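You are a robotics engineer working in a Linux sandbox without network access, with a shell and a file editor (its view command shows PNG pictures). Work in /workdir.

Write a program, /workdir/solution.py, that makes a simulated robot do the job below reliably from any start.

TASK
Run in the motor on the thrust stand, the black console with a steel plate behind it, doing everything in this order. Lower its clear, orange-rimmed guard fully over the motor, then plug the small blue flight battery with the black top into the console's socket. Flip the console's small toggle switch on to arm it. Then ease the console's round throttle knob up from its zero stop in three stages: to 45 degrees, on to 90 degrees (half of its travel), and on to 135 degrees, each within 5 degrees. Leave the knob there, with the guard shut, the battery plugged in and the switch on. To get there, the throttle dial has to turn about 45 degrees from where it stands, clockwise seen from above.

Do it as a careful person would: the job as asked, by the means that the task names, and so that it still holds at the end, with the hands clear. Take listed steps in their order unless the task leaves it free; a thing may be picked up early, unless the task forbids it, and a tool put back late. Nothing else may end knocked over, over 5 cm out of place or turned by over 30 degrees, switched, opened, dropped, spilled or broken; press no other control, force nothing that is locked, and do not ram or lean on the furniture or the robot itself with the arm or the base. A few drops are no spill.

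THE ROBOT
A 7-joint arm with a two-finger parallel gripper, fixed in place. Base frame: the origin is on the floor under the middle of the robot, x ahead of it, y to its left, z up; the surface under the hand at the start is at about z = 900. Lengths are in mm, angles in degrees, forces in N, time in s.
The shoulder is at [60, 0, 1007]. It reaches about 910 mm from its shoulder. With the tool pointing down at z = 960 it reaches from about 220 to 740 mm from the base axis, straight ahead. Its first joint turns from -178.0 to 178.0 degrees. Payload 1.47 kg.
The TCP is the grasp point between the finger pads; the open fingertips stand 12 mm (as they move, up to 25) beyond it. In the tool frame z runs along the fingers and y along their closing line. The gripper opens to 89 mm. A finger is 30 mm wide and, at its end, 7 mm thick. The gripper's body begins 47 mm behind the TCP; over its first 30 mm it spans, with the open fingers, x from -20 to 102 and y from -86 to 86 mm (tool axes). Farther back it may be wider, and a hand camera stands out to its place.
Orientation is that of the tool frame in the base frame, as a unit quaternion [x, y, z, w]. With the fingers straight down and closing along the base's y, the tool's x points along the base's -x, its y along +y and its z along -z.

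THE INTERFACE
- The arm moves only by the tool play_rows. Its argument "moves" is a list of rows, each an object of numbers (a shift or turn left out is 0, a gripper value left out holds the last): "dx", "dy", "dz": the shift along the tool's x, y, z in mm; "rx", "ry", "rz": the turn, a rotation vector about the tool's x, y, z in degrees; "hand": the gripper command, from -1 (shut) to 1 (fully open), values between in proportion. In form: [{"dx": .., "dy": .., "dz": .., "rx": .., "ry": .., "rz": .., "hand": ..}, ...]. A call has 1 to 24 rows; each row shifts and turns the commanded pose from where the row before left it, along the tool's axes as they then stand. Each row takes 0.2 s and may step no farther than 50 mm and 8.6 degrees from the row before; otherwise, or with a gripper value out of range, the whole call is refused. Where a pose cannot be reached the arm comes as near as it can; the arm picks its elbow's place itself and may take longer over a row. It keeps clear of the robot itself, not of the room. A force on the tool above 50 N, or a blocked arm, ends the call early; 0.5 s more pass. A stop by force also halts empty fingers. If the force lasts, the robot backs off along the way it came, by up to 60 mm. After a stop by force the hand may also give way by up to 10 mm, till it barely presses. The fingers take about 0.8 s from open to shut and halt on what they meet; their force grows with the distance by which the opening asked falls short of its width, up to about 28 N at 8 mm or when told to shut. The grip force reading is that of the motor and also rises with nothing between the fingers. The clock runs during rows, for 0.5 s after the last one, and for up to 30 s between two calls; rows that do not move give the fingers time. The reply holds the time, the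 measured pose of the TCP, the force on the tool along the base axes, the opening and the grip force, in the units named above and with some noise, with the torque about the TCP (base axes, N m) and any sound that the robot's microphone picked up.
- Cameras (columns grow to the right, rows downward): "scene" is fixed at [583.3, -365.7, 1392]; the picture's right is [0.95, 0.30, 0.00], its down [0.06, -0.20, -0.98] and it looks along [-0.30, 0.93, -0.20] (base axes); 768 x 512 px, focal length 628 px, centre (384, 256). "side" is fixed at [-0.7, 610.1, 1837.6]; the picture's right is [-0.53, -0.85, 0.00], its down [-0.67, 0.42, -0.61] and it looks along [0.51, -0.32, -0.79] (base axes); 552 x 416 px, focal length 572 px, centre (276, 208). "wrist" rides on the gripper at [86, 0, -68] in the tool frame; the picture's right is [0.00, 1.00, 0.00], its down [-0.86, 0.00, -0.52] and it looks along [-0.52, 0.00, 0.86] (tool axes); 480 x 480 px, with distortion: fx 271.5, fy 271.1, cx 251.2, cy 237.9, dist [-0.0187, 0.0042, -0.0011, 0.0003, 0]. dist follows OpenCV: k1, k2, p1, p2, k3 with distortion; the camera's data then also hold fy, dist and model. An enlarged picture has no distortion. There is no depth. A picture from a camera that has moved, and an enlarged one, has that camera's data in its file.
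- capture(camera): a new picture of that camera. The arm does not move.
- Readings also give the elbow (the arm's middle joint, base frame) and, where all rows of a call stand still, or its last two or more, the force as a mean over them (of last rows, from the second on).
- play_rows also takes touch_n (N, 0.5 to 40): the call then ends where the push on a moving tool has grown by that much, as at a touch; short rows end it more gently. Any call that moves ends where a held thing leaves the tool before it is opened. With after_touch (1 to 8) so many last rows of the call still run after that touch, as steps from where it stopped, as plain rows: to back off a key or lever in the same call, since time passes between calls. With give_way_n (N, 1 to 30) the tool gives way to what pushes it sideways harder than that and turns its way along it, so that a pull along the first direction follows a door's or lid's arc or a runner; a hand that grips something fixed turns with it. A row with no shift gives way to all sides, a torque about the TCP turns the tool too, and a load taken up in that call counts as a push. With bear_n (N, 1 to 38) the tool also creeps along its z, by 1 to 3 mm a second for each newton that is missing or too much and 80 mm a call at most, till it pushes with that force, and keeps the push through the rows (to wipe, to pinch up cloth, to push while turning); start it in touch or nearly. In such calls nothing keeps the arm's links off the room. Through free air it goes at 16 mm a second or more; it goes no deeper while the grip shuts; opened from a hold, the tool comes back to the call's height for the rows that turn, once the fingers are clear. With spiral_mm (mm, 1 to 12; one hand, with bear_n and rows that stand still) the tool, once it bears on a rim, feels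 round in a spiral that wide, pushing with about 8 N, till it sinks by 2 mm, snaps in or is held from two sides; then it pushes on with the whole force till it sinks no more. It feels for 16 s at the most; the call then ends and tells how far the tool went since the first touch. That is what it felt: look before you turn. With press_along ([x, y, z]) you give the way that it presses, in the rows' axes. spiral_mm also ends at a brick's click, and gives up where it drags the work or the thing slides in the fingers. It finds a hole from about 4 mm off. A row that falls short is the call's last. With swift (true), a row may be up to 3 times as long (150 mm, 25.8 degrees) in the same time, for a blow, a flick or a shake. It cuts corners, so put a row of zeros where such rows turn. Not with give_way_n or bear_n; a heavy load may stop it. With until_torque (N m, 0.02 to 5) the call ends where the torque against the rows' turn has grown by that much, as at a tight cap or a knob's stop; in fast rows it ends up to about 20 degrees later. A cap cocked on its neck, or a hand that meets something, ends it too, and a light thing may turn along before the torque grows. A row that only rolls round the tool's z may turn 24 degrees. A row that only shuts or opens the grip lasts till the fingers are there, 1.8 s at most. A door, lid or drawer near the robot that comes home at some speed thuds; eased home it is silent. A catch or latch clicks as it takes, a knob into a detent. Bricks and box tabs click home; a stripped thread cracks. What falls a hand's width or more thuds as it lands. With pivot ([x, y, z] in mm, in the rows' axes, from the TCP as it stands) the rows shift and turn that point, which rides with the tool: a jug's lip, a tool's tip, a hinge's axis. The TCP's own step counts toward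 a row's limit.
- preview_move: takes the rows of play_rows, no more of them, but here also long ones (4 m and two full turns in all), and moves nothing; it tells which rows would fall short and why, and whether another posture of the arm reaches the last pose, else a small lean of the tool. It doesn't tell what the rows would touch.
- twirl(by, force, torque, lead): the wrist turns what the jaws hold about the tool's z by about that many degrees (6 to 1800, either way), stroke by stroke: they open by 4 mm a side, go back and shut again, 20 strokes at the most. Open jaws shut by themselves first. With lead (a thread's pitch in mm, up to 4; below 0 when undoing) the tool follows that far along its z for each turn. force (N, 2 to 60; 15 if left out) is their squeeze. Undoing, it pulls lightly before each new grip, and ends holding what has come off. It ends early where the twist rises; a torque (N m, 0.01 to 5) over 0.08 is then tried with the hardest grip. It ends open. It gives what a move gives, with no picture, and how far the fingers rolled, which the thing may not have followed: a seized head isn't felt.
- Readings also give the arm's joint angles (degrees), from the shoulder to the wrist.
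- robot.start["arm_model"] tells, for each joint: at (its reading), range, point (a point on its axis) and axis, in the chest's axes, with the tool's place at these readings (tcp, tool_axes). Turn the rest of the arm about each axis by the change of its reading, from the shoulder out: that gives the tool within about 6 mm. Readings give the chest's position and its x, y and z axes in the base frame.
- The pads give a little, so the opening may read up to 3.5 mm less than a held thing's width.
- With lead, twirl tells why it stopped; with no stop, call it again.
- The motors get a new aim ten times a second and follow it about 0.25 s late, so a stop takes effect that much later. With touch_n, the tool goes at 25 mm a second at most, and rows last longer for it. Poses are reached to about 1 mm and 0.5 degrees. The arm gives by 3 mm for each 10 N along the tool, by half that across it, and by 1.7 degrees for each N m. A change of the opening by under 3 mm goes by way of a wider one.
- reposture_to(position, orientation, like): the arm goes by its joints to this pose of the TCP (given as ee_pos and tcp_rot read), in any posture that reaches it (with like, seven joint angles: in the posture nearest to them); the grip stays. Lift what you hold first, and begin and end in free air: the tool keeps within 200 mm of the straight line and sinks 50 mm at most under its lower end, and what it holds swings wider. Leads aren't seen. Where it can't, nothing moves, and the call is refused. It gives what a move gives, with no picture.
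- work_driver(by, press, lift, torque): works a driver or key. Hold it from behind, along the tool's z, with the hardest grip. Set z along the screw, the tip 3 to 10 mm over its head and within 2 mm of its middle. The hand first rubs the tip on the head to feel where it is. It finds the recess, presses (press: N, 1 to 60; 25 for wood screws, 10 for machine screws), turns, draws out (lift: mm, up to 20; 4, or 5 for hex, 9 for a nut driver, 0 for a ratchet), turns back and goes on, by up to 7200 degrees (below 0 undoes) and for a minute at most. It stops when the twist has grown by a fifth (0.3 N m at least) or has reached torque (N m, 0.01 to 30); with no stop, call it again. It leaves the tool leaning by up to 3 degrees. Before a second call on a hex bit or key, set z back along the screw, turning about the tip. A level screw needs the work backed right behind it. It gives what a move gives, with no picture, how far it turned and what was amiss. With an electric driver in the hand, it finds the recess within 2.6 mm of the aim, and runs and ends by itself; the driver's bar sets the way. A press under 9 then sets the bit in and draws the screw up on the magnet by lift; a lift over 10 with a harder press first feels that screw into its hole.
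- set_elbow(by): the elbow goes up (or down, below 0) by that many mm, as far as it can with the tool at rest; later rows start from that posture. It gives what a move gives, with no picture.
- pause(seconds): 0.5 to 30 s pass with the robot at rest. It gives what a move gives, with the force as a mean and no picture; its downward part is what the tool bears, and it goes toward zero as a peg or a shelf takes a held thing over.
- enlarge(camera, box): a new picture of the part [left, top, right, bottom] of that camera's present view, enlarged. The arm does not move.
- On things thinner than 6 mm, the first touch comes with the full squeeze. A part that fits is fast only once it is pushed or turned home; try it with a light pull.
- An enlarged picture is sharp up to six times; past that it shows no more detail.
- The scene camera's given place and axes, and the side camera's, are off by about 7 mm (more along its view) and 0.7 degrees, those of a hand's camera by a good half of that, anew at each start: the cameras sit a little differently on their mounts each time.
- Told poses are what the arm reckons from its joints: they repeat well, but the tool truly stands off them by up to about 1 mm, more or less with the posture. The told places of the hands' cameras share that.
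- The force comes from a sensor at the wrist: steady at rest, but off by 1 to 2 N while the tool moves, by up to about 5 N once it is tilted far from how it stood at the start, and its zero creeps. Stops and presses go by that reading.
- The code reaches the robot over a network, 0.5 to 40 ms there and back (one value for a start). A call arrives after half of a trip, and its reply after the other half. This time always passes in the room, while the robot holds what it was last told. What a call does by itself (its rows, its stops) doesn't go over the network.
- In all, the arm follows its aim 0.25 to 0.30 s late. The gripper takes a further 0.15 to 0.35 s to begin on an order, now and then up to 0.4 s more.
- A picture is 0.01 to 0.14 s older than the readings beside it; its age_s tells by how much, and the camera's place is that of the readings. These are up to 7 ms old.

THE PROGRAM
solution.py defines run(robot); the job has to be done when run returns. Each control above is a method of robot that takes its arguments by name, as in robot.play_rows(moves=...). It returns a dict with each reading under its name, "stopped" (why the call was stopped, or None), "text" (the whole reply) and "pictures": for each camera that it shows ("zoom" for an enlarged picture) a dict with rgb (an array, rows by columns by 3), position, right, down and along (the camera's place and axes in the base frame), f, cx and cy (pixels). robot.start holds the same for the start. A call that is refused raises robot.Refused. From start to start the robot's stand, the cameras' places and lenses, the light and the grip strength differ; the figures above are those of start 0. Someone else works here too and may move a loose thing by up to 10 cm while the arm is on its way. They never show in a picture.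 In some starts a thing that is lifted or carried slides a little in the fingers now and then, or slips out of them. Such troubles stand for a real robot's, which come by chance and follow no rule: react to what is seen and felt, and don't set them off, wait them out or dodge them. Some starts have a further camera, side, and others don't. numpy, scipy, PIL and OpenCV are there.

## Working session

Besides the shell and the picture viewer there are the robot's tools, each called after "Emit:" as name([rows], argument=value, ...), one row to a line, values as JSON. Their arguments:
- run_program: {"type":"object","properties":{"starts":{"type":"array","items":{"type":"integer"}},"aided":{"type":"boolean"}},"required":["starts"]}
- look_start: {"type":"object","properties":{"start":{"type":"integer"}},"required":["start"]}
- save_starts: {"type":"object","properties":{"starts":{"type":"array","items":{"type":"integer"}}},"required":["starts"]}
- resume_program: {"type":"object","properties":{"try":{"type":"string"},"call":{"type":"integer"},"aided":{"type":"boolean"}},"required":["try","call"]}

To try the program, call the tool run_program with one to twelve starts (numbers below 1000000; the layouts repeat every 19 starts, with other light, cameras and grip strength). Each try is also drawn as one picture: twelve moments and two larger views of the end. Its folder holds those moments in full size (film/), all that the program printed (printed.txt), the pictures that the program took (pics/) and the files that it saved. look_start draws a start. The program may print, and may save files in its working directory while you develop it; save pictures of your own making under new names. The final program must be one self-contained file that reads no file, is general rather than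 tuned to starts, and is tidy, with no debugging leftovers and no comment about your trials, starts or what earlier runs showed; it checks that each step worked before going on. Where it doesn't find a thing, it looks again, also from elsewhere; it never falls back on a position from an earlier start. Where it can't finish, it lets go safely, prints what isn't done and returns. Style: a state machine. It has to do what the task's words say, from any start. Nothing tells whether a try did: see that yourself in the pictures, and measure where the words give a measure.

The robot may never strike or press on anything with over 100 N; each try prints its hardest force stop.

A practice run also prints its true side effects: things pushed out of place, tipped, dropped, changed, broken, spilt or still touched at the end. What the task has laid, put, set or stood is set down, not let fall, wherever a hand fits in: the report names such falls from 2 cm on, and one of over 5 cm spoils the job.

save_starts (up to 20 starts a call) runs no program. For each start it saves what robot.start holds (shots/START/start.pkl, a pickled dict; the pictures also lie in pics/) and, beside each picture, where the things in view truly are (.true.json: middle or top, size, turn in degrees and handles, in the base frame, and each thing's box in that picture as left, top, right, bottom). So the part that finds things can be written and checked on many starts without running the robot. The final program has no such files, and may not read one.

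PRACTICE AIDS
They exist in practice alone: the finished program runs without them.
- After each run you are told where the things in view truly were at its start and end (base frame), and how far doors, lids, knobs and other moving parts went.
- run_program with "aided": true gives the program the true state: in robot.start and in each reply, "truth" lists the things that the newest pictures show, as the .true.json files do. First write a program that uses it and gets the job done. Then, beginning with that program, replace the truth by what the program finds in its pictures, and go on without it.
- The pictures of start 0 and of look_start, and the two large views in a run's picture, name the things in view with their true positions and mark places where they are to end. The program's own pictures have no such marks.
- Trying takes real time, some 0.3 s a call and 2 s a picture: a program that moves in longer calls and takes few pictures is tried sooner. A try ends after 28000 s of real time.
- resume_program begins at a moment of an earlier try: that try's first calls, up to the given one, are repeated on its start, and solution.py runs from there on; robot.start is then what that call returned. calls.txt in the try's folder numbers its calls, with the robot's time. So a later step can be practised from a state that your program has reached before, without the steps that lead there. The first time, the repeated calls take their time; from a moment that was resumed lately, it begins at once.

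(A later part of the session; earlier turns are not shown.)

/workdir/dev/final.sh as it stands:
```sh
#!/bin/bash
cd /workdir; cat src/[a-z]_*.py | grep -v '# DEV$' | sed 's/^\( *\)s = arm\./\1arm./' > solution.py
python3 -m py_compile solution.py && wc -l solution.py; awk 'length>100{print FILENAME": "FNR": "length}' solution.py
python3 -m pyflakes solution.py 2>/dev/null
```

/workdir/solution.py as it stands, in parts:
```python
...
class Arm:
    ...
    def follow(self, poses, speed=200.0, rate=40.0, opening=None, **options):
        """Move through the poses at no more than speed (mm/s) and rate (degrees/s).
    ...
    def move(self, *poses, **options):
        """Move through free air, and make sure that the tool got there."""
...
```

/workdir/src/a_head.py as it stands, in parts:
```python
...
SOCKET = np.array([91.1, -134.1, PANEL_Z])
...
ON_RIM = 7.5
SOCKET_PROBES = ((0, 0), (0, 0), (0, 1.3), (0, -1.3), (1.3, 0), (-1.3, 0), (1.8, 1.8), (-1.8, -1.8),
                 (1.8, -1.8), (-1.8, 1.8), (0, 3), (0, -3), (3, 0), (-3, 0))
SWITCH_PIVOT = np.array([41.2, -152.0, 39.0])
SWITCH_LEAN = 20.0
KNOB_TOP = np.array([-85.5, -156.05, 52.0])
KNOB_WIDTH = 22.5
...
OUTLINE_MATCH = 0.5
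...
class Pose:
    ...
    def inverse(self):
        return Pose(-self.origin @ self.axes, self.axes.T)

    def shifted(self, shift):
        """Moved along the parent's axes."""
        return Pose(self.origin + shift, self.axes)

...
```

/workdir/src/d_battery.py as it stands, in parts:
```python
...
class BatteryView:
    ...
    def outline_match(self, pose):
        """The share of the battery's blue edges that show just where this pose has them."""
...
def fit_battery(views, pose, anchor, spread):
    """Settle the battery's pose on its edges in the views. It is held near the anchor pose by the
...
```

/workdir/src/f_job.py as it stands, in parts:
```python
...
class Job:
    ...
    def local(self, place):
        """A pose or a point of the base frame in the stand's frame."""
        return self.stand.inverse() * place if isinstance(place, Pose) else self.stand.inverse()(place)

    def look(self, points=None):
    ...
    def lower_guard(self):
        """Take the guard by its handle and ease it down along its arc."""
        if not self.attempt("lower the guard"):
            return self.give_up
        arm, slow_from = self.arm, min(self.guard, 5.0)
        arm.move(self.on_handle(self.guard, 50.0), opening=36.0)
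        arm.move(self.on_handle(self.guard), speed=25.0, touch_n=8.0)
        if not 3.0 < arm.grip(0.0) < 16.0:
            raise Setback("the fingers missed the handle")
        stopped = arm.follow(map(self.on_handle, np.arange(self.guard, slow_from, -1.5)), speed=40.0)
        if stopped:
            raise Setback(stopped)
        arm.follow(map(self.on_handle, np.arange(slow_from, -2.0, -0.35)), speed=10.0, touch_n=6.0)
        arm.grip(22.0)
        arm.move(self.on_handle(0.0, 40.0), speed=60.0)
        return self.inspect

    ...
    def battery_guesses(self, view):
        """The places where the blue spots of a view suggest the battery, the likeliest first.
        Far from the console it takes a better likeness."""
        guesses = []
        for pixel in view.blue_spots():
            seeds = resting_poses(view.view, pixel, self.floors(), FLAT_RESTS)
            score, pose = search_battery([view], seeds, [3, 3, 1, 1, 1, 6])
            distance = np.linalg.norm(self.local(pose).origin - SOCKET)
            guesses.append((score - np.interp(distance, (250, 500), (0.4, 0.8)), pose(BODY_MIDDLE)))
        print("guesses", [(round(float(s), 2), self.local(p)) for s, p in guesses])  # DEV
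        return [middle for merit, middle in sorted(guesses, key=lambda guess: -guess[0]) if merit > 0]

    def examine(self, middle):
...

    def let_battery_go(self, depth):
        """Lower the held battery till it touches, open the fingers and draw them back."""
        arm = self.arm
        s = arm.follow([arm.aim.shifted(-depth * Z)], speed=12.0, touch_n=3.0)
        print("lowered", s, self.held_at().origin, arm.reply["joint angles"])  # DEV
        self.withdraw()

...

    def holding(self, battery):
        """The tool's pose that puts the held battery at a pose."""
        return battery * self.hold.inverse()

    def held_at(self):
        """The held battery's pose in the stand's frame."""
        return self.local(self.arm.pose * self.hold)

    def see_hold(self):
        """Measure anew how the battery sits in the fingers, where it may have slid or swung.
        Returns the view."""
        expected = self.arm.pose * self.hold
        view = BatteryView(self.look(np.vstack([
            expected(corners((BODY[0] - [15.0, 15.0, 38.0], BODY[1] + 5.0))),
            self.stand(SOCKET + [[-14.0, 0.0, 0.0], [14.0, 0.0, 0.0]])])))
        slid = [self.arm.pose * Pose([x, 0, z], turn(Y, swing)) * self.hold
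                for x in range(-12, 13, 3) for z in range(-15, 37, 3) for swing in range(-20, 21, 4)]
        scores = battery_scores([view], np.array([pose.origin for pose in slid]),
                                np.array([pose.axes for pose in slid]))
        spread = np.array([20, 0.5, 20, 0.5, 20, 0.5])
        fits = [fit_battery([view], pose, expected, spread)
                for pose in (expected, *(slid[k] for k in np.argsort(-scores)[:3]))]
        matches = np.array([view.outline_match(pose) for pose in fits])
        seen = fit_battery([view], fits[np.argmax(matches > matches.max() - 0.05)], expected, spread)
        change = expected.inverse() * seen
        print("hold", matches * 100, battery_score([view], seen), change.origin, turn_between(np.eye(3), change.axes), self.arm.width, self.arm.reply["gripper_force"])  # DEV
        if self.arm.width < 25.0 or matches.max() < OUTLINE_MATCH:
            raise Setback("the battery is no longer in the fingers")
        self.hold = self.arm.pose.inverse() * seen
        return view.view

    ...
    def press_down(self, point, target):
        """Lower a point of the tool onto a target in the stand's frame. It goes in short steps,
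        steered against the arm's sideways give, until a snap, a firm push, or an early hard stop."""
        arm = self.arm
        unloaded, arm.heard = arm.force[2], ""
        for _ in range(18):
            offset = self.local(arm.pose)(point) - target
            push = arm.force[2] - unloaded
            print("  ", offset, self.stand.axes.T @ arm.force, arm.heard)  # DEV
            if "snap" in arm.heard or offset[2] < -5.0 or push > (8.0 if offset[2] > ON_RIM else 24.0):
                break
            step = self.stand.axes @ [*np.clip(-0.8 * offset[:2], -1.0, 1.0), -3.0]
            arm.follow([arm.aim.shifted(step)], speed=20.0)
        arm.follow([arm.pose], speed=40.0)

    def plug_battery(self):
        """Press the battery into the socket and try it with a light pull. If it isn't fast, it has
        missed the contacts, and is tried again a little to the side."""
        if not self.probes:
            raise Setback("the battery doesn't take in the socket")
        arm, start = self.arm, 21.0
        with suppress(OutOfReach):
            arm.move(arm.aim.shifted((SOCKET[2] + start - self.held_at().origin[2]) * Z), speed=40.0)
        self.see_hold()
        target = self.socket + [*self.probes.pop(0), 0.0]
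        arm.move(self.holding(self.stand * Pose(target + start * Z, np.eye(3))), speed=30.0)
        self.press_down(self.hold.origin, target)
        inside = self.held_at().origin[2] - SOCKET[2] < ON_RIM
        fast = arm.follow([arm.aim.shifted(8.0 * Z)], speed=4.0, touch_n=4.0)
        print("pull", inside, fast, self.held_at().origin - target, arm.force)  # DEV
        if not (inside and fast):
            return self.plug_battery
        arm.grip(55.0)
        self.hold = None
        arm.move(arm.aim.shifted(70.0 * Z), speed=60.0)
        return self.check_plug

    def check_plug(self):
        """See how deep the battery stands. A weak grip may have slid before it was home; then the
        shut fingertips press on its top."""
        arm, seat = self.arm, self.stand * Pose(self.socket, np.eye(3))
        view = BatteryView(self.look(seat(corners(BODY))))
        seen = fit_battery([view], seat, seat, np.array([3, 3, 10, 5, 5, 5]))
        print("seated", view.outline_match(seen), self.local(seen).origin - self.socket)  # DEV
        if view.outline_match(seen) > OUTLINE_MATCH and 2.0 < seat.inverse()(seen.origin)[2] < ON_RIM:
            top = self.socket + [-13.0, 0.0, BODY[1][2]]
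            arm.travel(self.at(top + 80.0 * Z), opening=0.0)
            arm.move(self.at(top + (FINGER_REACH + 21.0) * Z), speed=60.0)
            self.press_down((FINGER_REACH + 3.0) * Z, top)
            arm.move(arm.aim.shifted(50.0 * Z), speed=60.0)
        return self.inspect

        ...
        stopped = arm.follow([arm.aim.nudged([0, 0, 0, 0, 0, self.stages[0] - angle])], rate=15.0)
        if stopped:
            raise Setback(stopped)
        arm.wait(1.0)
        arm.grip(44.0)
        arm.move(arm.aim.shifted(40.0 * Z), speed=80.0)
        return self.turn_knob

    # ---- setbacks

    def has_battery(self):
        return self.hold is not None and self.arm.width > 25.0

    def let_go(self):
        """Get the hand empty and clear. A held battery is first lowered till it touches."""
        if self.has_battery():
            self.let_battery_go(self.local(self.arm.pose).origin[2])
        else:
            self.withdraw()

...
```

```bash
cd /workdir && cat src/d_battery.py; dev/final.sh
```

```text
# ---------------------------------------------------------------- seeing the battery

FLAT_RESTS = [np.eye(3), turn(X, 90), turn(X, -97), turn(Y, 90), turn(Y, -90)]
ALL_RESTS = FLAT_RESTS + [turn(axis, angle) for axis in (X, Y)
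                          for angle in (-115, -68, -45, -22, 22, 45, 68, 115, 180)]


def patch(axis, level, first, second, counts):
    """A grid of points on a face across an axis; the spans are along the two other axes."""
    spans = [np.linspace(*span, count) for span, count in zip((first, second), counts)]
    spans.insert(axis, [level])
    return np.array(list(itertools.product(*spans)))


def battery_patches():
    """Sample points on the battery as (colour, importance, points, outward normal)."""
    patches = [("light", 2.0, patch(2, 79.0, (5, 9), (-5, 5), (2, 4)), Z),
               ("dark", 1.0, patch(2, 74.5, (-15, 15), (-13, 13), (5, 2)), Z),
               ("dark", 1.0, patch(2, 74.5, (-14, -6), (-6, 6), (2, 2)), Z),
               ("dark", 1.0, patch(2, 0.0, (-15, 15), (-13, 13), (4, 2)), -Z),
               ("dark", 1.0, patch(1, -17.0, (-2, 2), (4, 15), (2, 3)), -Y),
               ("yellow", 1.0, patch(1, 24.0, (-2, 2), (5, 15), (2, 3)), Y)]
    for side in (-1, 1):
        patches += [
            ("blue", 1.0, patch(0, side * 19.3, (-12, 12), (6, 67), (4, 8)), side * X),
            ("blue", 1.0, patch(1, side * 17.3, (-17, 17), (24, 58), (2, 4)), side * Y),
            ("light", 1.0, patch(1, side * 17.3, (-12, 12), (23, 56), (4, 4)), side * Y),
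            ("dark", 1.0, patch(1, side * 17.0, (-14, 14), (66, 71), (4, 2)), side * Y),
            ("dark", 1.0, patch(1, side * 17.0, (-14, 14), (4, 15), (2, 3)), side * Y),
            ("yellow", 1.0, patch(0, side * 4.0, (20, 22), (5, 15), (1, 3)), 0.3 * side * X + Y)]
    return patches


def box_edges(box, inset=0.0):
    """The edges of a box as (start, end, the normals of the two faces that meet there)."""
    low, high = box[0] + inset, box[1] - inset
    for axis in range(3):
        others = [k for k in range(3) if k != axis]
        for sides in itertools.product((-1, 1), repeat=2):
            normals = [np.eye(3)[k] * side for k, side in zip(others, sides)]
            start = np.where(normals[0] + normals[1] > 0, high, low)
            yield start, start + np.eye(3)[axis] * (high - low), normals


def battery_lines(eye):
    """The battery's edges that show from a point in its frame, as
    (start, end, a direction away from the inside, tint that is high inside, rounding)."""
    lines = []
    for box, tint, rounding in ((BODY, "dark", 2.0), (TOP_PLUG, "light", 0.6), (WRAP, "blue", 2.0)):
        for start, end, normals in box_edges(box, rounding):
            facing = [normal @ (eye - start) > 0 for normal in normals]
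            if facing[0] == facing[1] or (tint == "blue" and start[2] == end[2]):
                continue
            if tint == "dark" and start[2] != end[2]:
                lines += [(start * [1, 1, 0] + Z * low, start * [1, 1, 0] + Z * high,
                           sum(normals), tint, rounding) for low, high in ((4, 16), (63, 71))]
            else:
                lines.append((start, end, sum(normals), tint, rounding))
    for side in (-1, 1):
        if unit(eye - [side * 19.3, 0, 37]) @ X * side > 0.15:
            lines += [([side * 19.3, -13, z], [side * 19.3, 13, z], away, "blue", 0.0)
                      for z, away in ((2.6, -Z), (70.7, Z))]
            lines += [([side * 19.0, flank * 15.7, low], [side * 19.0, flank * 15.7, high],
                       flank * Y, "blue", 0.0)
                      for flank in (-1, 1) for low, high in ((4, 16), (65.5, 69.5))]
        if unit(eye - [0, side * 17.3, 37]) @ Y * side > 0.15:
            y = side * 17.3
            lines += [([flank * 15, y, 23], [flank * 15, y, 57], flank * X, "light", 0.0)
                      for flank in (-1, 1)]
            lines += [([-13, y, z], [13, y, z], away, "light", 0.0)
                      for z, away in ((19.0, -Z), (59.5, Z))]
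    return lines


class BatteryView:
    """A view with the colour maps by which the battery is known."""

    PATCHES = battery_patches()
    HALO = [(np.linspace(start, end, 7)[1:-1], normals)
            for start, end, normals in box_edges(BODY, -3.0)]

    def __init__(self, view):
        self.view = view
        rgb = cv2.GaussianBlur(view.rgb, (0, 0), 0.7)
        level = brightness(rgb) / np.percentile(brightness(rgb), 80)
        total = rgb.sum(-1) + 40.0
        blue = ramp(blueness(rgb) / total, 0.07, 0.15)
        light = ramp(level, 0.35, 0.58) * (1 - blue)
        yellow = ramp(yellowness(rgb) / total, 0.12, 0.2)
        self.colours = {"blue": blue, "light": light, "dark": (1 - blue - light) * (1 - yellow),
                        "yellow": yellow}
        self.tints = {"blue": blueness(rgb) / max(np.percentile(blueness(rgb), 99), 30.0),
                      "light": level, "dark": -level}

    def blue_spots(self):
        """Pixels in the middle of blue spots that could be the battery's."""
        mask = cv2.morphologyEx((self.colours["blue"] > 0.6).astype(np.uint8), cv2.MORPH_CLOSE,
                                np.ones((3, 3), np.uint8))
        _, _, stats, middles = cv2.connectedComponentsWithStats(mask)
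        spots = []
        for (_, _, width, height, area), middle in zip(stats[1:], middles[1:]):
            scale = self.view.pixels_per_mm(self.view.on_level(middle, BENCH_Z + 40.0))
            if area > max(6, 25 * scale ** 2) and max(width, height) < 130 * scale:
                spots.append((area / scale ** 2, middle))
        return [middle for _, middle in sorted(spots, key=lambda spot: -spot[0])[:4]]

    def tally(self, origins, axes):
        """For many poses, by colour: the weight of the samples in sight and of those that match."""
        eyes = np.einsum("nij,ni->nj", axes, self.view.camera.origin - origins)

        def look(points, colour):
            pixels = self.view.project(points @ axes.transpose(0, 2, 1) + origins[:, None])
            return sample(self.colours[colour], pixels) * self.view.shows(pixels)

        sums = {colour: np.zeros((2, len(origins))) for colour in (*self.colours, "clear")}
        for colour, importance, points, normal in self.PATCHES:
            weight = importance * np.maximum(unit(eyes - points.mean(0)) @ normal - 0.1, 0.0)
            sums[colour] += weight * len(points), weight * look(points, colour).sum(1)
        for points, normals in self.HALO:
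            sight = eyes - points.mean(0)
            outline = (sight @ normals[0]) * (sight @ normals[1]) < 0
            sums["clear"] += outline * len(points), outline * (1 - look(points, "blue")).sum(1)
        return np.array(list(sums.values()))

    def lines(self, pose):
        """For each edge in sight: points along it, the pixels where it should show, their outward
        normals, and the tint that is high inside."""
        eye = pose.inverse()(self.view.camera.origin)
        for start, end, away, tint, rounding in battery_lines(eye):
            points = np.linspace(start, end, 3 + int(np.linalg.norm(np.subtract(end, start)) / 4))
            pixels = self.view.project(pose(points))
            normal = unit((pixels[-1] - pixels[0])[::-1] * [1, -1])
            normal *= np.sign(normal @ (self.view.project(pose(points[0] + away)) - pixels[0]))
            offsets = [rounding * self.view.pixels_per_mm(point) for point in pose(points)]
            yield points, pixels + np.outer(offsets, normal), np.tile(normal, (len(points), 1)), tint

    def edges(self, pose, reach):
        """Rows of a point on an edge, the pixel where it was found and the edge's normal."""
        reach = round(max(reach * self.view.pixels_per_mm(pose(BODY_MIDDLE)), 2.0))
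        rows = [np.zeros((0, 7))]
        for points, pixels, normals, tint in self.lines(pose):
            seen, found = find_edges(self.tints[tint], pixels, normals, reach, 0.2)
            shown = self.view.project(pose(points)) + seen - pixels
            rows.append(np.column_stack([points, shown, normals])[found & self.view.shows(seen)])
        return np.vstack(rows)

    def outline_match(self, pose):
        """The share of the battery's blue edges that show just where this pose has them."""
        hits = []
        for points, pixels, normals, tint in self.lines(pose):
            if tint == "blue":
                scale = self.view.pixels_per_mm(pose(points[0]))
                seen, found = find_edges(self.tints[tint], pixels, normals, round(2 + scale), 0.2)
                hits.append(np.mean(found & (np.linalg.norm(seen - pixels, axis=1) < 0.6 * scale)))
        return float(np.mean(hits)) if hits else 0.0


def battery_scores(views, origins, axes):
    """How well each pose of the battery explains the views, from 0 to 1."""
    weights, matches = sum(view.tally(origins, axes) for view in views).transpose(1, 0, 2)
    shares = (matches + 0.8 * 2.0) / (weights + 2.0)
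    return np.prod(np.maximum(shares, 0.02) ** np.array([1, 1, 1, 0.3, 1])[:, None], axis=0) ** 0.5


def battery_score(views, pose):
    return float(battery_scores(views, pose.origin[None], pose.axes[None])[0])


def search_battery(views, seeds, spread, rounds=8):
    """Improve on the seed poses by random steps of shrinking size, spread being (mm, degrees of
    tilt, degrees of turn). Returns the best score and pose."""
    random = np.random.default_rng(0)
    axes = np.array([seed.axes for seed in seeds])
    middles = np.array([seed(BODY_MIDDLE) for seed in seeds])
    scores = battery_scores(views, middles - axes @ BODY_MIDDLE, axes)
    for shrink in 0.8 ** np.arange(rounds):
        kept = np.argsort(-scores)[:24]
        axes, middles, rows = axes[kept], middles[kept], np.arange(len(kept))
        steps = random.normal(size=(len(kept), 40, 6)) * spread * shrink
        steps[:, 0] = 0.0
        turns = Rotation.from_rotvec(steps[..., 3:].reshape(-1, 3), degrees=True).as_matrix()
        axes = turns @ np.repeat(axes, 40, axis=0)
        middles = (middles[:, None] + steps[..., :3]).reshape(-1, 3)
        scores = battery_scores(views, middles - axes @ BODY_MIDDLE, axes)
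        best = rows * 40 + scores.reshape(-1, 40).argmax(1)
        axes, middles, scores = axes[best], middles[best], scores[best]
    best = scores.argmax()
    return float(scores[best]), Pose(middles[best] - axes[best] @ BODY_MIDDLE, axes[best])


def middle_height(axes):
    """How high the battery's middle is when it rests on a floor in that orientation."""
    return -((corners(BODY) - BODY_MIDDLE) @ axes[2]).min()


def resting_poses(view, pixel, floors, rests):
    """Poses of the battery, resting on floors at those heights, that put a blue part of it on a
    pixel."""
    poses = []
    for floor, rest, yaw in itertools.product(floors, rests, np.arange(0.0, 360.0, 12.0)):
        axes = turn(Z, yaw) @ rest
        height = floor + middle_height(axes)
        sight = unit(view.camera.origin - view.on_level(pixel, height)) @ axes
        spots = [np.sign(sight[0]) * 19.3 * X] if abs(sight[0]) > 0.1 else []
        if abs(sight[0]) < 0.4:
            spots += [np.sign(sight[1]) * 17.3 * Y + flank * 17.0 * X for flank in (-1, 0, 1)]
        for spot in spots:
            middle = view.on_level(pixel, height + (axes @ spot)[2]) - axes @ spot
            poses.append(Pose(middle - axes @ BODY_MIDDLE, axes))
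    return poses


def fit_battery(views, pose, anchor, spread):
    """Settle the battery's pose on its edges in the views. It is held near the anchor pose by the
    spread of (shift, rotation vector) in its own axes."""
    def cost(change, tolerance):
        moved = pose.nudged(change)
        errors = np.concatenate([
            ((view.view.project(moved(rows[:, :3])) - rows[:, 3:5]) * rows[:, 5:]).sum(1)
            / view.view.pixels_per_mm(pose(BODY_MIDDLE))
            for view, rows in zip(views, edges)]) / tolerance
        drift = anchor.inverse() * moved
        drift = np.r_[drift(BODY_MIDDLE) - BODY_MIDDLE, turn_between(np.eye(3), drift.axes)]
        return np.r_[np.sign(errors) * np.sqrt(np.log1p(errors ** 2)), drift / spread]

    for reach in (4.0, 2.5, 1.5, 1.0):
        edges = [view.edges(pose, reach) for view in views]
        pose = pose.nudged(least_squares(cost, np.zeros(6), args=(reach / 3,)).x)
    return pose


def locate_battery(views, floors, rests):
    """The pose that best explains some close views, with its score. The battery is nearly the same
    when turned end over end or about its length, so those poses are tried too."""
    seeds = [pose for view in views[-2:] for pixel in view.blue_spots()[:2]
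             for pose in resting_poses(view.view, pixel, floors, rests)]
    if not seeds:
        return 0.0, None
    _, found = search_battery(views, seeds, [4, 4, 4, 4, 4, 6])
    found = fit_battery(views, found, found, np.full(6, 20.0))
    twins = [found * Pose(BODY_MIDDLE - flip @ BODY_MIDDLE, flip)
             for flip in (turn(axis, 180) for axis in (X, Y, Z))]
    poses = [found] + [fit_battery(views, twin, twin, np.full(6, 20.0)) for twin in twins]
    return max(((battery_score(views, pose), pose) for pose in poses), key=lambda match: match[0])


1378 solution.py
solution.py: 577: 101
solution.py: 959: 103
solution.py: 1059: 101
solution.py: 1097: 102
solution.py: 1205: 101
solution.py: 1212: 101
solution.py: 1245: 101
solution.py: 1251: 103
solution.py: 1264: 101
solution.py: 1284: 102
```

```bash
cd /workdir && cp -r src src_bak_$(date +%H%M) && python3 - <<'EOF'
import re
def sub(path, old, new):
    t = open(path).read()
    assert t.count(old) == 1, (path, old, t.count(old))
    open(path, 'w').write(t.replace(old, new))

sub('src/a_head.py', 'SWITCH_LEAN = 20.0\n', '')
sub('src/a_head.py', '''SOCKET_PROBES = ((0, 0), (0, 0), (0, 1.3), (0, -1.3), (1.3, 0), (-1.3, 0), (1.8, 1.8), (-1.8, -1.8),
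                 (1.8, -1.8), (-1.8, 1.8), (0, 3), (0, -3), (3, 0), (-3, 0))''',
'''SOCKET_PROBES = ((0, 0), (0, 0), (0, 1.3), (0, -1.3), (1.3, 0), (-1.3, 0), (1.8, 1.8),
                 (-1.8, -1.8), (1.8, -1.8), (-1.8, 1.8), (0, 3), (0, -3), (3, 0), (-3, 0))''')
sub('src/d_battery.py', '''            yield points, pixels + np.outer(offsets, normal), np.tile(normal, (len(points), 1)), tint
''', '''            pixels = pixels + np.outer(offsets, normal)
            yield points, pixels, np.tile(normal, (len(points), 1)), tint
''')
f = 'src/f_job.py'
sub(f, '''        return self.stand.inverse() * place if isinstance(place, Pose) else self.stand.inverse()(place)
''', '''        inverse = self.stand.inverse()
        return inverse * place if isinstance(place, Pose) else inverse(place)
''')
sub(f, '''        stopped = arm.follow(map(self.on_handle, np.arange(self.guard, slow_from, -1.5)), speed=40.0)
''', '''        arc = map(self.on_handle, np.arange(self.guard, slow_from, -1.5))
        stopped = arm.follow(arc, speed=40.0)
''')
sub(f, '''        return [middle for merit, middle in sorted(guesses, key=lambda guess: -guess[0]) if merit > 0]
''', '''        guesses.sort(key=lambda guess: -guess[0])
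        return [middle for merit, middle in guesses if merit > 0]
''')
sub(f, '''                for x in range(-12, 13, 3) for z in range(-15, 37, 3) for swing in range(-20, 21, 4)]
''', '''                for x in range(-12, 13, 3) for z in range(-15, 37, 3)
                for swing in range(-20, 21, 4)]
''')
sub(f, '''        seen = fit_battery([view], fits[np.argmax(matches > matches.max() - 0.05)], expected, spread)
        change = expected.inverse() * seen
''', '''        likeliest = fits[np.argmax(matches > matches.max() - 0.05)]
        seen = fit_battery([view], likeliest, expected, spread)
        change = expected.inverse() * seen  # DEV
''')
sub(f, '''        """Lower a point of the tool onto a target in the stand's frame. It goes in short steps,
        steered against the arm's sideways give, until a snap, a firm push, or an early hard stop."""
''', '''        """Lower a point of the tool onto a target in the stand's frame. It goes in short steps,
        steered against the arm's sideways give, until a snap, a firm push or an early stop."""
''')
sub(f, '''            if "snap" in arm.heard or offset[2] < -5.0 or push > (8.0 if offset[2] > ON_RIM else 24.0):
''', '''            most_push = 8.0 if offset[2] > ON_RIM else 24.0
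            if "snap" in arm.heard or offset[2] < -5.0 or push > most_push:
''')
sub(f, '''            arm.move(arm.aim.shifted((SOCKET[2] + start - self.held_at().origin[2]) * Z), speed=40.0)
''', '''            rise = SOCKET[2] + start - self.held_at().origin[2]
            arm.move(arm.aim.shifted(rise * Z), speed=40.0)
''')
sub(f, '''        if view.outline_match(seen) > OUTLINE_MATCH and 2.0 < seat.inverse()(seen.origin)[2] < ON_RIM:
''', '''        gap = seat.inverse()(seen.origin)[2]
        if view.outline_match(seen) > OUTLINE_MATCH and 2.0 < gap < ON_RIM:
''')
# move let_battery_go / withdraw next to the setbacks
t = open(f).read()
a = t.index('    def let_battery_go(self, depth):')
b = t.index('    def holding(self, battery):')
block = t[a:b]
t = t[:a] + t[b:]
t = t.replace('    def let_go(self):', block + '    def let_go(self):')
t = t.replace('    # ---- setbacks', '    # ---- letting go, and setbacks')
open(f, 'w').write(t)
EOF
dev/final.sh; grep -n "DEV\|print(" solution.py
```

```text
1385 solution.py
943:                print(f"{state.__name__}: {setback}")
1040:        print("Done: guard shut, battery plugged in, switch on, throttle run up.")
1381:        print("Not done: " + ", ".join(step for step, done in steps.items() if not done) + ".")
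```

Emit:
run_program(starts=[105,106,107,108,109,110,111,112,113,114])

```text
start 105: the program ran to its end; ended at 160 s after 115 calls; force stops 0; side effects: none; picture: runs/026_start105/film.png
truly, at the start (base frame, mm): propeller guard middle [687.0, -518.0, 1110.0], turned to 60.0 degrees (shut 0.0, open 100.0); thrust stand middle [629.0, -459.0, 923.0], turned -135.0 degrees; arming switch middle [488.0, -378.0, 951.0], turned to -0.0 degrees (shut 0.0, open 40.0); throttle dial middle [578.0, -288.0, 944.0], turned to 0.0 degrees (shut 0.0, open 180.0)
truly, at the end (base frame, mm): propeller guard middle [663.0, -494.0, 985.0], turned to -0.0 degrees (shut 0.0, open 100.0); thrust stand middle [629.0, -459.0, 923.0], turned -135.0 degrees; arming switch middle [495.0, -384.0, 951.0], turned to 40.0 degrees (shut 0.0, open 40.0); throttle dial middle [579.0, -288.0, 944.0], turned to 134.8 degrees (shut 0.0, open 180.0); flight battery middle [472.0, -432.0, 976.0], turned -135.0 degrees; propeller nut middle [665.0, -495.0, 971.0], turned -85.0 degrees; small anticlockwise propeller middle [686.0, -218.0, 904.0], turned -45.0 degrees; thrust stand motor middle [665.0, -495.0, 954.0], turned to 26689.6 degrees (shut 0.0, open 360.0); cell tester button middle [309.0, -521.0, 923.0], slid to -0.0 (shut 0.0, open 2.0)
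truly, parts that move: propeller guard turns from 0 (shut) to 100 (open) degrees: 60 at the start, -0 to 60 on the way, -0 at the end; arming switch turns from 0 (shut) to 40 (open) degrees: -0 at the start, -0 to 40 on the way, 40 at the end; throttle dial turns from 0 (shut) to 180 (open) degrees: 0 at the start, 0 to 134.8 on the way, 134.8 at the end; thrust stand motor turns from 0 (shut) to 360 (open) degrees: -0 at the start, -0 to 26689.6 on the way, 26689.6 at the end; ultrasonic bath start button slides from 0 (shut) to 2 (open) mm: -0 at the start, -0 to -0 on the way, -0 at the end; cell tester button slides from 0 (shut) to 2 (open) mm: -0 at the start, -0 to -0 on the way, -0 at the end; ultrasonic bath lid turns from 0 (shut) to 100 (open) degrees: -0 at the start, -0 to -0 on the way, -0 at the end; charger mode dial turns from 0 (shut) to 120 (open) degrees: 0 at the start, 0 to 0 on the way, 0 at the end
Done: guard shut, battery plugged in, switch on, throttle run up.

start 106: the program ran to its end; ended at 156 s after 115 calls; force stops 0; side effects: none; picture: runs/026_start106/film.png
truly, at the start (base frame, mm): propeller guard middle [652.0, -482.0, 1110.0], turned to 60.0 degrees (shut 0.0, open 100.0); thrust stand middle [593.0, -423.0, 923.0], turned -135.0 degrees; arming switch middle [453.0, -343.0, 951.0], turned to -0.0 degrees (shut 0.0, open 40.0); throttle dial middle [543.0, -253.0, 944.0], turned to 0.0 degrees (shut 0.0, open 180.0)
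truly, at the end (base frame, mm): propeller guard middle [628.0, -458.0, 985.0], turned to -0.0 degrees (shut 0.0, open 100.0); thrust stand middle [593.0, -423.0, 923.0], turned -135.0 degrees; arming switch middle [459.0, -349.0, 951.0], turned to 40.0 degrees (shut 0.0, open 40.0); throttle dial middle [543.0, -253.0, 944.0], turned to 135.5 degrees (shut 0.0, open 180.0); flight battery middle [436.0, -396.0, 976.0], turned -135.0 degrees; propeller nut middle [629.0, -459.0, 971.0], turned -107.0 degrees; small anticlockwise propeller middle [651.0, -183.0, 904.0], turned -45.0 degrees; thrust stand motor middle [629.0, -459.0, 954.0], turned to 25948.4 degrees (shut 0.0, open 360.0); cell tester button middle [274.0, -486.0, 923.0], slid to -0.0 (shut 0.0, open 2.0); ultrasonic bath start button middle [725.0, -173.0, 941.0], slid to -0.0 (shut 0.0, open 2.0)
truly, parts that move: propeller guard turns from 0 (shut) to 100 (open) degrees: 60 at the start, -0 to 60 on the way, -0 at the end; arming switch turns from 0 (shut) to 40 (open) degrees: -0 at the start, -0 to 40 on the way, 40 at the end; throttle dial turns from 0 (shut) to 180 (open) degrees: 0 at the start, 0 to 135.5 on the way, 135.5 at the end; thrust stand motor turns from 0 (shut) to 360 (open) degrees: -0 at the start, -0 to 25948.4 on the way, 25948.4 at the end; ultrasonic bath start button slides from 0 (shut) to 2 (open) mm: -0 at the start, -0 to -0 on the way, -0 at the end; cell tester button slides from 0 (shut) to 2 (open) mm: -0 at the start, -0 to -0 on the way, -0 at the end; ultrasonic bath lid turns from 0 (shut) to 100 (open) degrees: -0 at the start, -0 to -0 on the way, -0 at the end; battery tin lid turns from 0 (shut) to 105 (open) degrees: -0 at the start, -0 to -0 on the way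, -0 at the end
Done: guard shut, battery plugged in, switch on, throttle run up.

start 107: the program ran to its end; ended at 347 s after 226 calls; force stops 0; side effects: none; picture: runs/026_start107/film.png
truly, at the start (base frame, mm): propeller guard middle [687.0, -518.0, 1110.0], turned to 60.0 degrees (shut 0.0, open 100.0); thrust stand middle [629.0, -459.0, 923.0], turned -135.0 degrees; throttle dial middle [578.0, -288.0, 944.0], turned to 0.0 degrees (shut 0.0, open 180.0)
truly, at the end (base frame, mm): propeller guard middle [663.0, -494.0, 985.0], turned to -0.0 degrees (shut 0.0, open 100.0); thrust stand middle [629.0, -459.0, 923.0], turned -135.0 degrees; arming switch middle [495.0, -384.0, 951.0], turned to 40.0 degrees (shut 0.0, open 40.0); throttle dial middle [579.0, -288.0, 944.0], turned to 135.5 degrees (shut 0.0, open 180.0); flight battery middle [471.0, -432.0, 976.0], turned -135.0 degrees; propeller nut middle [665.0, -495.0, 971.0], turned -133.0 degrees; small anticlockwise propeller middle [686.0, -218.0, 904.0], turned -45.0 degrees; thrust stand motor middle [665.0, -495.0, 954.0], turned to 27002.2 degrees (shut 0.0, open 360.0); cell tester button middle [307.0, -524.0, 923.0], slid to -0.0 (shut 0.0, open 2.0); ultrasonic bath start button middle [760.0, -208.0, 941.0], slid to -0.0 (shut 0.0, open 2.0)
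truly, parts that move: propeller guard turns from 0 (shut) to 100 (open) degrees: 60 at the start, -0 to 60 on the way, -0 at the end; throttle dial turns from 0 (shut) to 180 (open) degrees: 0 at the start, 0 to 135.5 on the way, 135.5 at the end; arming switch turns from 0 (shut) to 40 (open) degrees: -0 at the start, -0 to 40 on the way, 40 at the end; thrust stand motor turns from 0 (shut) to 360 (open) degrees: -0 at the start, -0 to 27002.2 on the way, 27002.2 at the end; ultrasonic bath start button slides from 0 (shut) to 2 (open) mm: -0 at the start, -0 to -0 on the way, -0 at the end; cell tester button slides from 0 (shut) to 2 (open) mm: -0 at the start, -0 to -0 on the way, -0 at the end; ultrasonic bath lid turns from 0 (shut) to 100 (open) degrees: -0 at the start, -0 to -0 on the way, -0 at the end; battery tin lid turns from 0 (shut) to 105 (open) degrees: -0 at the start, -0 to -0 on the way, -0 at the end
carry_battery: what the fingers held has slipped out
pick_battery: stopped in row 11: the force on the tool changed by as much as was asked; the commanded pose now lies on the row's line, as far along as the tool got
Done: guard shut, battery plugged in, switch on, throttle run up.

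start 108: the program ran to its end; ended at 161 s after 115 calls; force stops 0; side effects: none; picture: runs/026_start108/film.png
truly, at the start (base frame, mm): propeller guard middle [652.0, -482.0, 1110.0], turned to 60.0 degrees (shut 0.0, open 100.0); thrust stand middle [593.0, -423.0, 923.0], turned -135.0 degrees; arming switch middle [453.0, -343.0, 951.0], turned to -0.0 degrees (shut 0.0, open 40.0); throttle dial middle [543.0, -253.0, 944.0], turned to 0.0 degrees (shut 0.0, open 180.0)
truly, at the end (base frame, mm): propeller guard middle [628.0, -458.0, 985.0], turned to -0.0 degrees (shut 0.0, open 100.0); thrust stand middle [593.0, -423.0, 923.0], turned -135.0 degrees; arming switch middle [459.0, -349.0, 951.0], turned to 40.0 degrees (shut 0.0, open 40.0); throttle dial middle [543.0, -253.0, 944.0], turned to 135.2 degrees (shut 0.0, open 180.0); flight battery middle [436.0, -397.0, 976.0], turned -135.0 degrees; propeller nut middle [629.0, -459.0, 971.0], turned -74.0 degrees; small anticlockwise propeller middle [651.0, -183.0, 904.0], turned -45.0 degrees; thrust stand motor middle [629.0, -459.0, 954.0], turned to 26340.5 degrees (shut 0.0, open 360.0); cell tester button middle [274.0, -486.0, 923.0], slid to -0.0 (shut 0.0, open 2.0)
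truly, parts that move: propeller guard turns from 0 (shut) to 100 (open) degrees: 60 at the start, -0 to 60 on the way, -0 at the end; arming switch turns from 0 (shut) to 40 (open) degrees: -0 at the start, -0 to 40 on the way, 40 at the end; throttle dial turns from 0 (shut) to 180 (open) degrees: 0 at the start, 0 to 135.2 on the way, 135.2 at the end; thrust stand motor turns from 0 (shut) to 360 (open) degrees: -0 at the start, -0 to 26340.5 on the way, 26340.5 at the end; cell tester button slides from 0 (shut) to 2 (open) mm: -0 at the start, -0 to -0 on the way, -0 at the end; ultrasonic bath lid turns from 0 (shut) to 100 (open) degrees: -0 at the start, -0 to -0 on the way, -0 at the end; charger mode dial turns from 0 (shut) to 120 (open) degrees: 0 at the start, 0 to 0 on the way, 0 at the end; battery tin lid turns from 0 (shut) to 105 (open) degrees: -0 at the start, -0 to -0 on the way, -0 at the end
Done: guard shut, battery plugged in, switch on, throttle run up.

start 109: the program ran to its end; ended at 165 s after 115 calls; force stops 0; side effects: none; picture: runs/026_start109/film.png
truly, at the start (base frame, mm): propeller guard middle [652.0, -482.0, 1110.0], turned to 60.0 degrees (shut 0.0, open 100.0); thrust stand middle [593.0, -423.0, 923.0], turned -135.0 degrees; arming switch middle [453.0, -343.0, 951.0], turned to -0.0 degrees (shut 0.0, open 40.0); throttle dial middle [543.0, -253.0, 944.0], turned to 0.0 degrees (shut 0.0, open 180.0); flight battery middle [313.0, -384.0, 939.0], turned -135.0 degrees
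truly, at the end (base frame, mm): propeller guard middle [628.0, -458.0, 985.0], turned to -0.0 degrees (shut 0.0, open 100.0); thrust stand middle [593.0, -423.0, 923.0], turned -135.0 degrees; arming switch middle [459.0, -349.0, 951.0], turned to 40.0 degrees (shut 0.0, open 40.0); throttle dial middle [543.0, -253.0, 944.0], turned to 134.4 degrees (shut 0.0, open 180.0); flight battery middle [436.0, -397.0, 976.0], turned -135.0 degrees; propeller nut middle [629.0, -459.0, 971.0], turned -1.0 degrees; small anticlockwise propeller middle [651.0, -183.0, 904.0], turned -45.0 degrees; thrust stand motor middle [629.0, -459.0, 954.0], turned to 27133.7 degrees (shut 0.0, open 360.0); cell tester button middle [274.0, -486.0, 923.0], slid to -0.0 (shut 0.0, open 2.0)
truly, parts that move: propeller guard turns from 0 (shut) to 100 (open) degrees: 60 at the start, -0 to 60 on the way, -0 at the end; arming switch turns from 0 (shut) to 40 (open) degrees: -0 at the start, -0 to 40 on the way, 40 at the end; throttle dial turns from 0 (shut) to 180 (open) degrees: 0 at the start, 0 to 134.4 on the way, 134.4 at the end; thrust stand motor turns from 0 (shut) to 360 (open) degrees: -0 at the start, -0 to 27133.7 on the way, 27133.7 at the end; ultrasonic bath start button slides from 0 (shut) to 2 (open) mm: -0 at the start, -0 to -0 on the way, -0 at the end; cell tester button slides from 0 (shut) to 2 (open) mm: -0 at the start, -0 to -0 on the way, -0 at the end; ultrasonic bath lid turns from 0 (shut) to 100 (open) degrees: -0 at the start, -0 to -0 on the way, -0 at the end; charger mode dial turns from 0 (shut) to 120 (open) degrees: 0 at the start, 0 to 0 on the way, 0 at the end
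Done: guard shut, battery plugged in, switch on, throttle run up.

start 110: the program ran to its end; ended at 163 s after 115 calls; force stops 0; side effects: none; picture: runs/026_start110/film.png
truly, at the start (base frame, mm): propeller guard middle [652.0, -482.0, 1110.0], turned to 60.0 degrees (shut 0.0, open 100.0); thrust stand middle [593.0, -424.0, 923.0], turned -135.0 degrees; arming switch middle [453.0, -343.0, 951.0], turned to -0.0 degrees (shut 0.0, open 40.0); throttle dial middle [543.0, -253.0, 944.0], turned to 0.0 degrees (shut 0.0, open 180.0)
truly, at the end (base frame, mm): propeller guard middle [628.0, -458.0, 985.0], turned to -0.0 degrees (shut 0.0, open 100.0); thrust stand middle [593.0, -424.0, 923.0], turned -135.0 degrees; arming switch middle [459.0, -349.0, 951.0], turned to 40.0 degrees (shut 0.0, open 40.0); throttle dial middle [543.0, -253.0, 944.0], turned to 135.7 degrees (shut 0.0, open 180.0); flight battery middle [436.0, -396.0, 976.0], turned -135.0 degrees; propeller nut middle [629.0, -460.0, 971.0], turned 68.0 degrees; small anticlockwise propeller middle [651.0, -183.0, 904.0], turned -45.0 degrees; thrust stand motor middle [629.0, -460.0, 954.0], turned to 27562.8 degrees (shut 0.0, open 360.0); cell tester button middle [274.0, -486.0, 923.0], slid to -0.0 (shut 0.0, open 2.0); ultrasonic bath start button middle [725.0, -173.0, 941.0], slid to -0.0 (shut 0.0, open 2.0)
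truly, parts that move: propeller guard turns from 0 (shut) to 100 (open) degrees: 60 at the start, -0 to 60 on the way, -0 at the end; arming switch turns from 0 (shut) to 40 (open) degrees: -0 at the start, -0 to 40 on the way, 40 at the end; throttle dial turns from 0 (shut) to 180 (open) degrees: 0 at the start, 0 to 135.7 on the way, 135.7 at the end; thrust stand motor turns from 0 (shut) to 360 (open) degrees: -0 at the start, -0 to 27562.8 on the way, 27562.8 at the end; cell tester button slides from 0 (shut) to 2 (open) mm: -0 at the start, -0 to -0 on the way, -0 at the end; ultrasonic bath start button slides from 0 (shut) to 2 (open) mm: -0 at the start, -0 to -0 on the way, -0 at the end; ultrasonic bath lid turns from 0 (shut) to 100 (open) degrees: -0 at the start, -0 to -0 on the way, -0 at the end; charger mode dial turns from 0 (shut) to 120 (open) degrees: 0 at the start, 0 to 0 on the way, 0 at the end
Done: guard shut, battery plugged in, switch on, throttle run up.

start 111: the program ran to its end; ended at 160 s after 115 calls; force stops 0; side effects: none; picture: runs/026_start111/film.png
truly, at the start (base frame, mm): propeller guard middle [652.0, -482.0, 1110.0], turned to 60.0 degrees (shut 0.0, open 100.0); thrust stand middle [593.0, -423.0, 923.0], turned -135.0 degrees; throttle dial middle [543.0, -253.0, 944.0], turned to 0.0 degrees (shut 0.0, open 180.0)
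truly, at the end (base frame, mm): propeller guard middle [628.0, -458.0, 985.0], turned to -0.0 degrees (shut 0.0, open 100.0); thrust stand middle [593.0, -423.0, 923.0], turned -135.0 degrees; arming switch middle [459.0, -349.0, 951.0], turned to 40.0 degrees (shut 0.0, open 40.0); throttle dial middle [543.0, -253.0, 944.0], turned to 135.3 degrees (shut 0.0, open 180.0); flight battery middle [436.0, -396.0, 976.0], turned -135.0 degrees; propeller nut middle [629.0, -459.0, 971.0], turned 36.0 degrees; small anticlockwise propeller middle [651.0, -183.0, 904.0], turned -45.0 degrees; thrust stand motor middle [629.0, -459.0, 954.0], turned to 26451.1 degrees (shut 0.0, open 360.0); cell tester button middle [274.0, -486.0, 923.0], slid to -0.0 (shut 0.0, open 2.0); ultrasonic bath start button middle [725.0, -173.0, 941.0], slid to -0.0 (shut 0.0, open 2.0)
truly, parts that move: propeller guard turns from 0 (shut) to 100 (open) degrees: 60 at the start, -0 to 60 on the way, -0 at the end; throttle dial turns from 0 (shut) to 180 (open) degrees: 0 at the start, 0 to 135.3 on the way, 135.3 at the end; arming switch turns from 0 (shut) to 40 (open) degrees: -0 at the start, -0 to 40 on the way, 40 at the end; thrust stand motor turns from 0 (shut) to 360 (open) degrees: -0 at the start, -0 to 26451.1 on the way, 26451.1 at the end; cell tester button slides from 0 (shut) to 2 (open) mm: -0 at the start, -0 to -0 on the way, -0 at the end; ultrasonic bath start button slides from 0 (shut) to 2 (open) mm: -0 at the start, -0 to -0 on the way, -0 at the end; ultrasonic bath lid turns from 0 (shut) to 100 (open) degrees: -0 at the start, -0 to -0 on the way, -0 at the end; charger mode dial turns from 0 (shut) to 120 (open) degrees: 0 at the start, 0 to 0 on the way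, 0 at the end
Done: guard shut, battery plugged in, switch on, throttle run up.

start 112: the program ran to its end; ended at 160 s after 115 calls; force stops 0; side effects: none; picture: runs/026_start112/film.png
truly, at the start (base frame, mm): propeller guard middle [652.0, -482.0, 1110.0], turned to 60.0 degrees (shut 0.0, open 100.0); thrust stand middle [593.0, -423.0, 923.0], turned -135.0 degrees; arming switch middle [453.0, -343.0, 951.0], turned to -0.0 degrees (shut 0.0, open 40.0); throttle dial middle [543.0, -253.0, 944.0], turned to 0.0 degrees (shut 0.0, open 180.0); flight battery middle [313.0, -384.0, 939.0], turned -135.0 degrees
truly, at the end (base frame, mm): propeller guard middle [628.0, -458.0, 985.0], turned to -0.0 degrees (shut 0.0, open 100.0); thrust stand middle [593.0, -423.0, 923.0], turned -135.0 degrees; arming switch middle [459.0, -349.0, 951.0], turned to 40.0 degrees (shut 0.0, open 40.0); throttle dial middle [543.0, -253.0, 944.0], turned to 134.7 degrees (shut 0.0, open 180.0); flight battery middle [436.0, -396.0, 976.0], turned -135.0 degrees; propeller nut middle [629.0, -459.0, 971.0], turned -163.0 degrees; small anticlockwise propeller middle [651.0, -183.0, 904.0], turned -45.0 degrees; thrust stand motor middle [629.0, -459.0, 954.0], turned to 25891.9 degrees (shut 0.0, open 360.0); cell tester button middle [274.0, -486.0, 923.0], slid to -0.0 (shut 0.0, open 2.0)
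truly, parts that move: propeller guard turns from 0 (shut) to 100 (open) degrees: 60 at the start, -0 to 60 on the way, -0 at the end; arming switch turns from 0 (shut) to 40 (open) degrees: -0 at the start, -0 to 40 on the way, 40 at the end; throttle dial turns from 0 (shut) to 180 (open) degrees: 0 at the start, 0 to 135 on the way, 134.7 at the end; thrust stand motor turns from 0 (shut) to 360 (open) degrees: -0 at the start, -0 to 25891.9 on the way, 25891.9 at the end; ultrasonic bath start button slides from 0 (shut) to 2 (open) mm: -0 at the start, -0 to -0 on the way, -0 at the end; cell tester button slides from 0 (shut) to 2 (open) mm: -0 at the start, -0 to -0 on the way, -0 at the end; ultrasonic bath lid turns from 0 (shut) to 100 (open) degrees: -0 at the start, -0 to -0 on the way, -0 at the end; charger mode dial turns from 0 (shut) to 120 (open) degrees: 0 at the start, 0 to 0 on the way, 0 at the end
Done: guard shut, battery plugged in, switch on, throttle run up.

start 113: the program ran to its end; ended at 160 s after 115 calls; force stops 0; side effects: none; picture: runs/026_start113/film.png
truly, at the start (base frame, mm): propeller guard middle [652.0, -482.0, 1110.0], turned to 60.0 degrees (shut 0.0, open 100.0); thrust stand middle [593.0, -423.0, 923.0], turned -135.0 degrees; arming switch middle [453.0, -343.0, 951.0], turned to -0.0 degrees (shut 0.0, open 40.0); throttle dial middle [543.0, -253.0, 944.0], turned to 0.0 degrees (shut 0.0, open 180.0)
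truly, at the end (base frame, mm): propeller guard middle [628.0, -458.0, 985.0], turned to -0.0 degrees (shut 0.0, open 100.0); thrust stand middle [593.0, -423.0, 923.0], turned -135.0 degrees; arming switch middle [459.0, -349.0, 951.0], turned to 40.0 degrees (shut 0.0, open 40.0); throttle dial middle [543.0, -253.0, 944.0], turned to 134.9 degrees (shut 0.0, open 180.0); flight battery middle [436.0, -396.0, 976.0], turned -135.0 degrees; propeller nut middle [629.0, -459.0, 971.0], turned 45.0 degrees; small anticlockwise propeller middle [651.0, -183.0, 904.0], turned -45.0 degrees; thrust stand motor middle [629.0, -459.0, 954.0], turned to 26820.2 degrees (shut 0.0, open 360.0); cell tester button middle [274.0, -486.0, 923.0], slid to -0.0 (shut 0.0, open 2.0); ultrasonic bath start button middle [725.0, -173.0, 941.0], slid to -0.0 (shut 0.0, open 2.0)
truly, parts that move: propeller guard turns from 0 (shut) to 100 (open) degrees: 60 at the start, -0 to 60 on the way, -0 at the end; arming switch turns from 0 (shut) to 40 (open) degrees: -0 at the start, -0 to 40 on the way, 40 at the end; throttle dial turns from 0 (shut) to 180 (open) degrees: 0 at the start, 0 to 134.9 on the way, 134.9 at the end; thrust stand motor turns from 0 (shut) to 360 (open) degrees: -0 at the start, -0 to 26820.2 on the way, 26820.2 at the end; ultrasonic bath start button slides from 0 (shut) to 2 (open) mm: -0 at the start, -0 to -0 on the way, -0 at the end; cell tester button slides from 0 (shut) to 2 (open) mm: -0 at the start, -0 to -0 on the way, -0 at the end; ultrasonic bath lid turns from 0 (shut) to 100 (open) degrees: -0 at the start, -0 to -0 on the way, -0 at the end; battery tin lid turns from 0 (shut) to 105 (open) degrees: -0 at the start, -0 to -0 on the way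, -0 at the end
Done: guard shut, battery plugged in, switch on, throttle run up.

start 114: the program ran to its end; ended at 154 s after 115 calls; force stops 0; side effects: none; picture: runs/026_start114/film.png
truly, at the start (base frame, mm): propeller guard middle [553.0, 581.0, 1110.0], turned to 60.0 degrees (shut 0.0, open 100.0); thrust stand middle [494.0, 523.0, 923.0], turned -45.0 degrees; arming switch middle [413.0, 382.0, 951.0], turned to -0.0 degrees (shut 0.0, open 40.0); throttle dial middle [324.0, 472.0, 944.0], turned to 0.0 degrees (shut 0.0, open 180.0)
truly, at the end (base frame, mm): propeller guard middle [529.0, 557.0, 985.0], turned to -0.0 degrees (shut 0.0, open 100.0); thrust stand middle [494.0, 523.0, 923.0], turned -45.0 degrees; arming switch middle [420.0, 389.0, 951.0], turned to 40.0 degrees (shut 0.0, open 40.0); throttle dial middle [324.0, 472.0, 944.0], turned to 135.0 degrees (shut 0.0, open 180.0); flight battery middle [467.0, 365.0, 976.0], turned -45.0 degrees; propeller nut middle [530.0, 559.0, 971.0], turned 126.0 degrees; small anticlockwise propeller middle [254.0, 580.0, 904.0], turned 45.0 degrees; thrust stand motor middle [530.0, 559.0, 954.0], turned to 26810.6 degrees (shut 0.0, open 360.0); cell tester button middle [557.0, 203.0, 923.0], slid to -0.0 (shut 0.0, open 2.0)
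truly, parts that move: propeller guard turns from 0 (shut) to 100 (open) degrees: 60 at the start, -0 to 60 on the way, -0 at the end; arming switch turns from 0 (shut) to 40 (open) degrees: -0 at the start, -0 to 40 on the way, 40 at the end; throttle dial turns from 0 (shut) to 180 (open) degrees: 0 at the start, 0 to 135 on the way, 135 at the end; thrust stand motor turns from 0 (shut) to 360 (open) degrees: -0 at the start, -0 to 26810.6 on the way, 26810.6 at the end; ultrasonic bath start button slides from 0 (shut) to 2 (open) mm: -0 at the start, -0 to -0 on the way, -0 at the end; cell tester button slides from 0 (shut) to 2 (open) mm: -0 at the start, -0 to -0 on the way, -0 at the end; ultrasonic bath lid turns from 0 (shut) to 100 (open) degrees: -0 at the start, -0 to -0 on the way, -0 at the end; battery tin lid turns from 0 (shut) to 105 (open) degrees: -0 at the start, -0 to -0 on the way, -0 at the end
Done: guard shut, battery plugged in, switch on, throttle run up.
```

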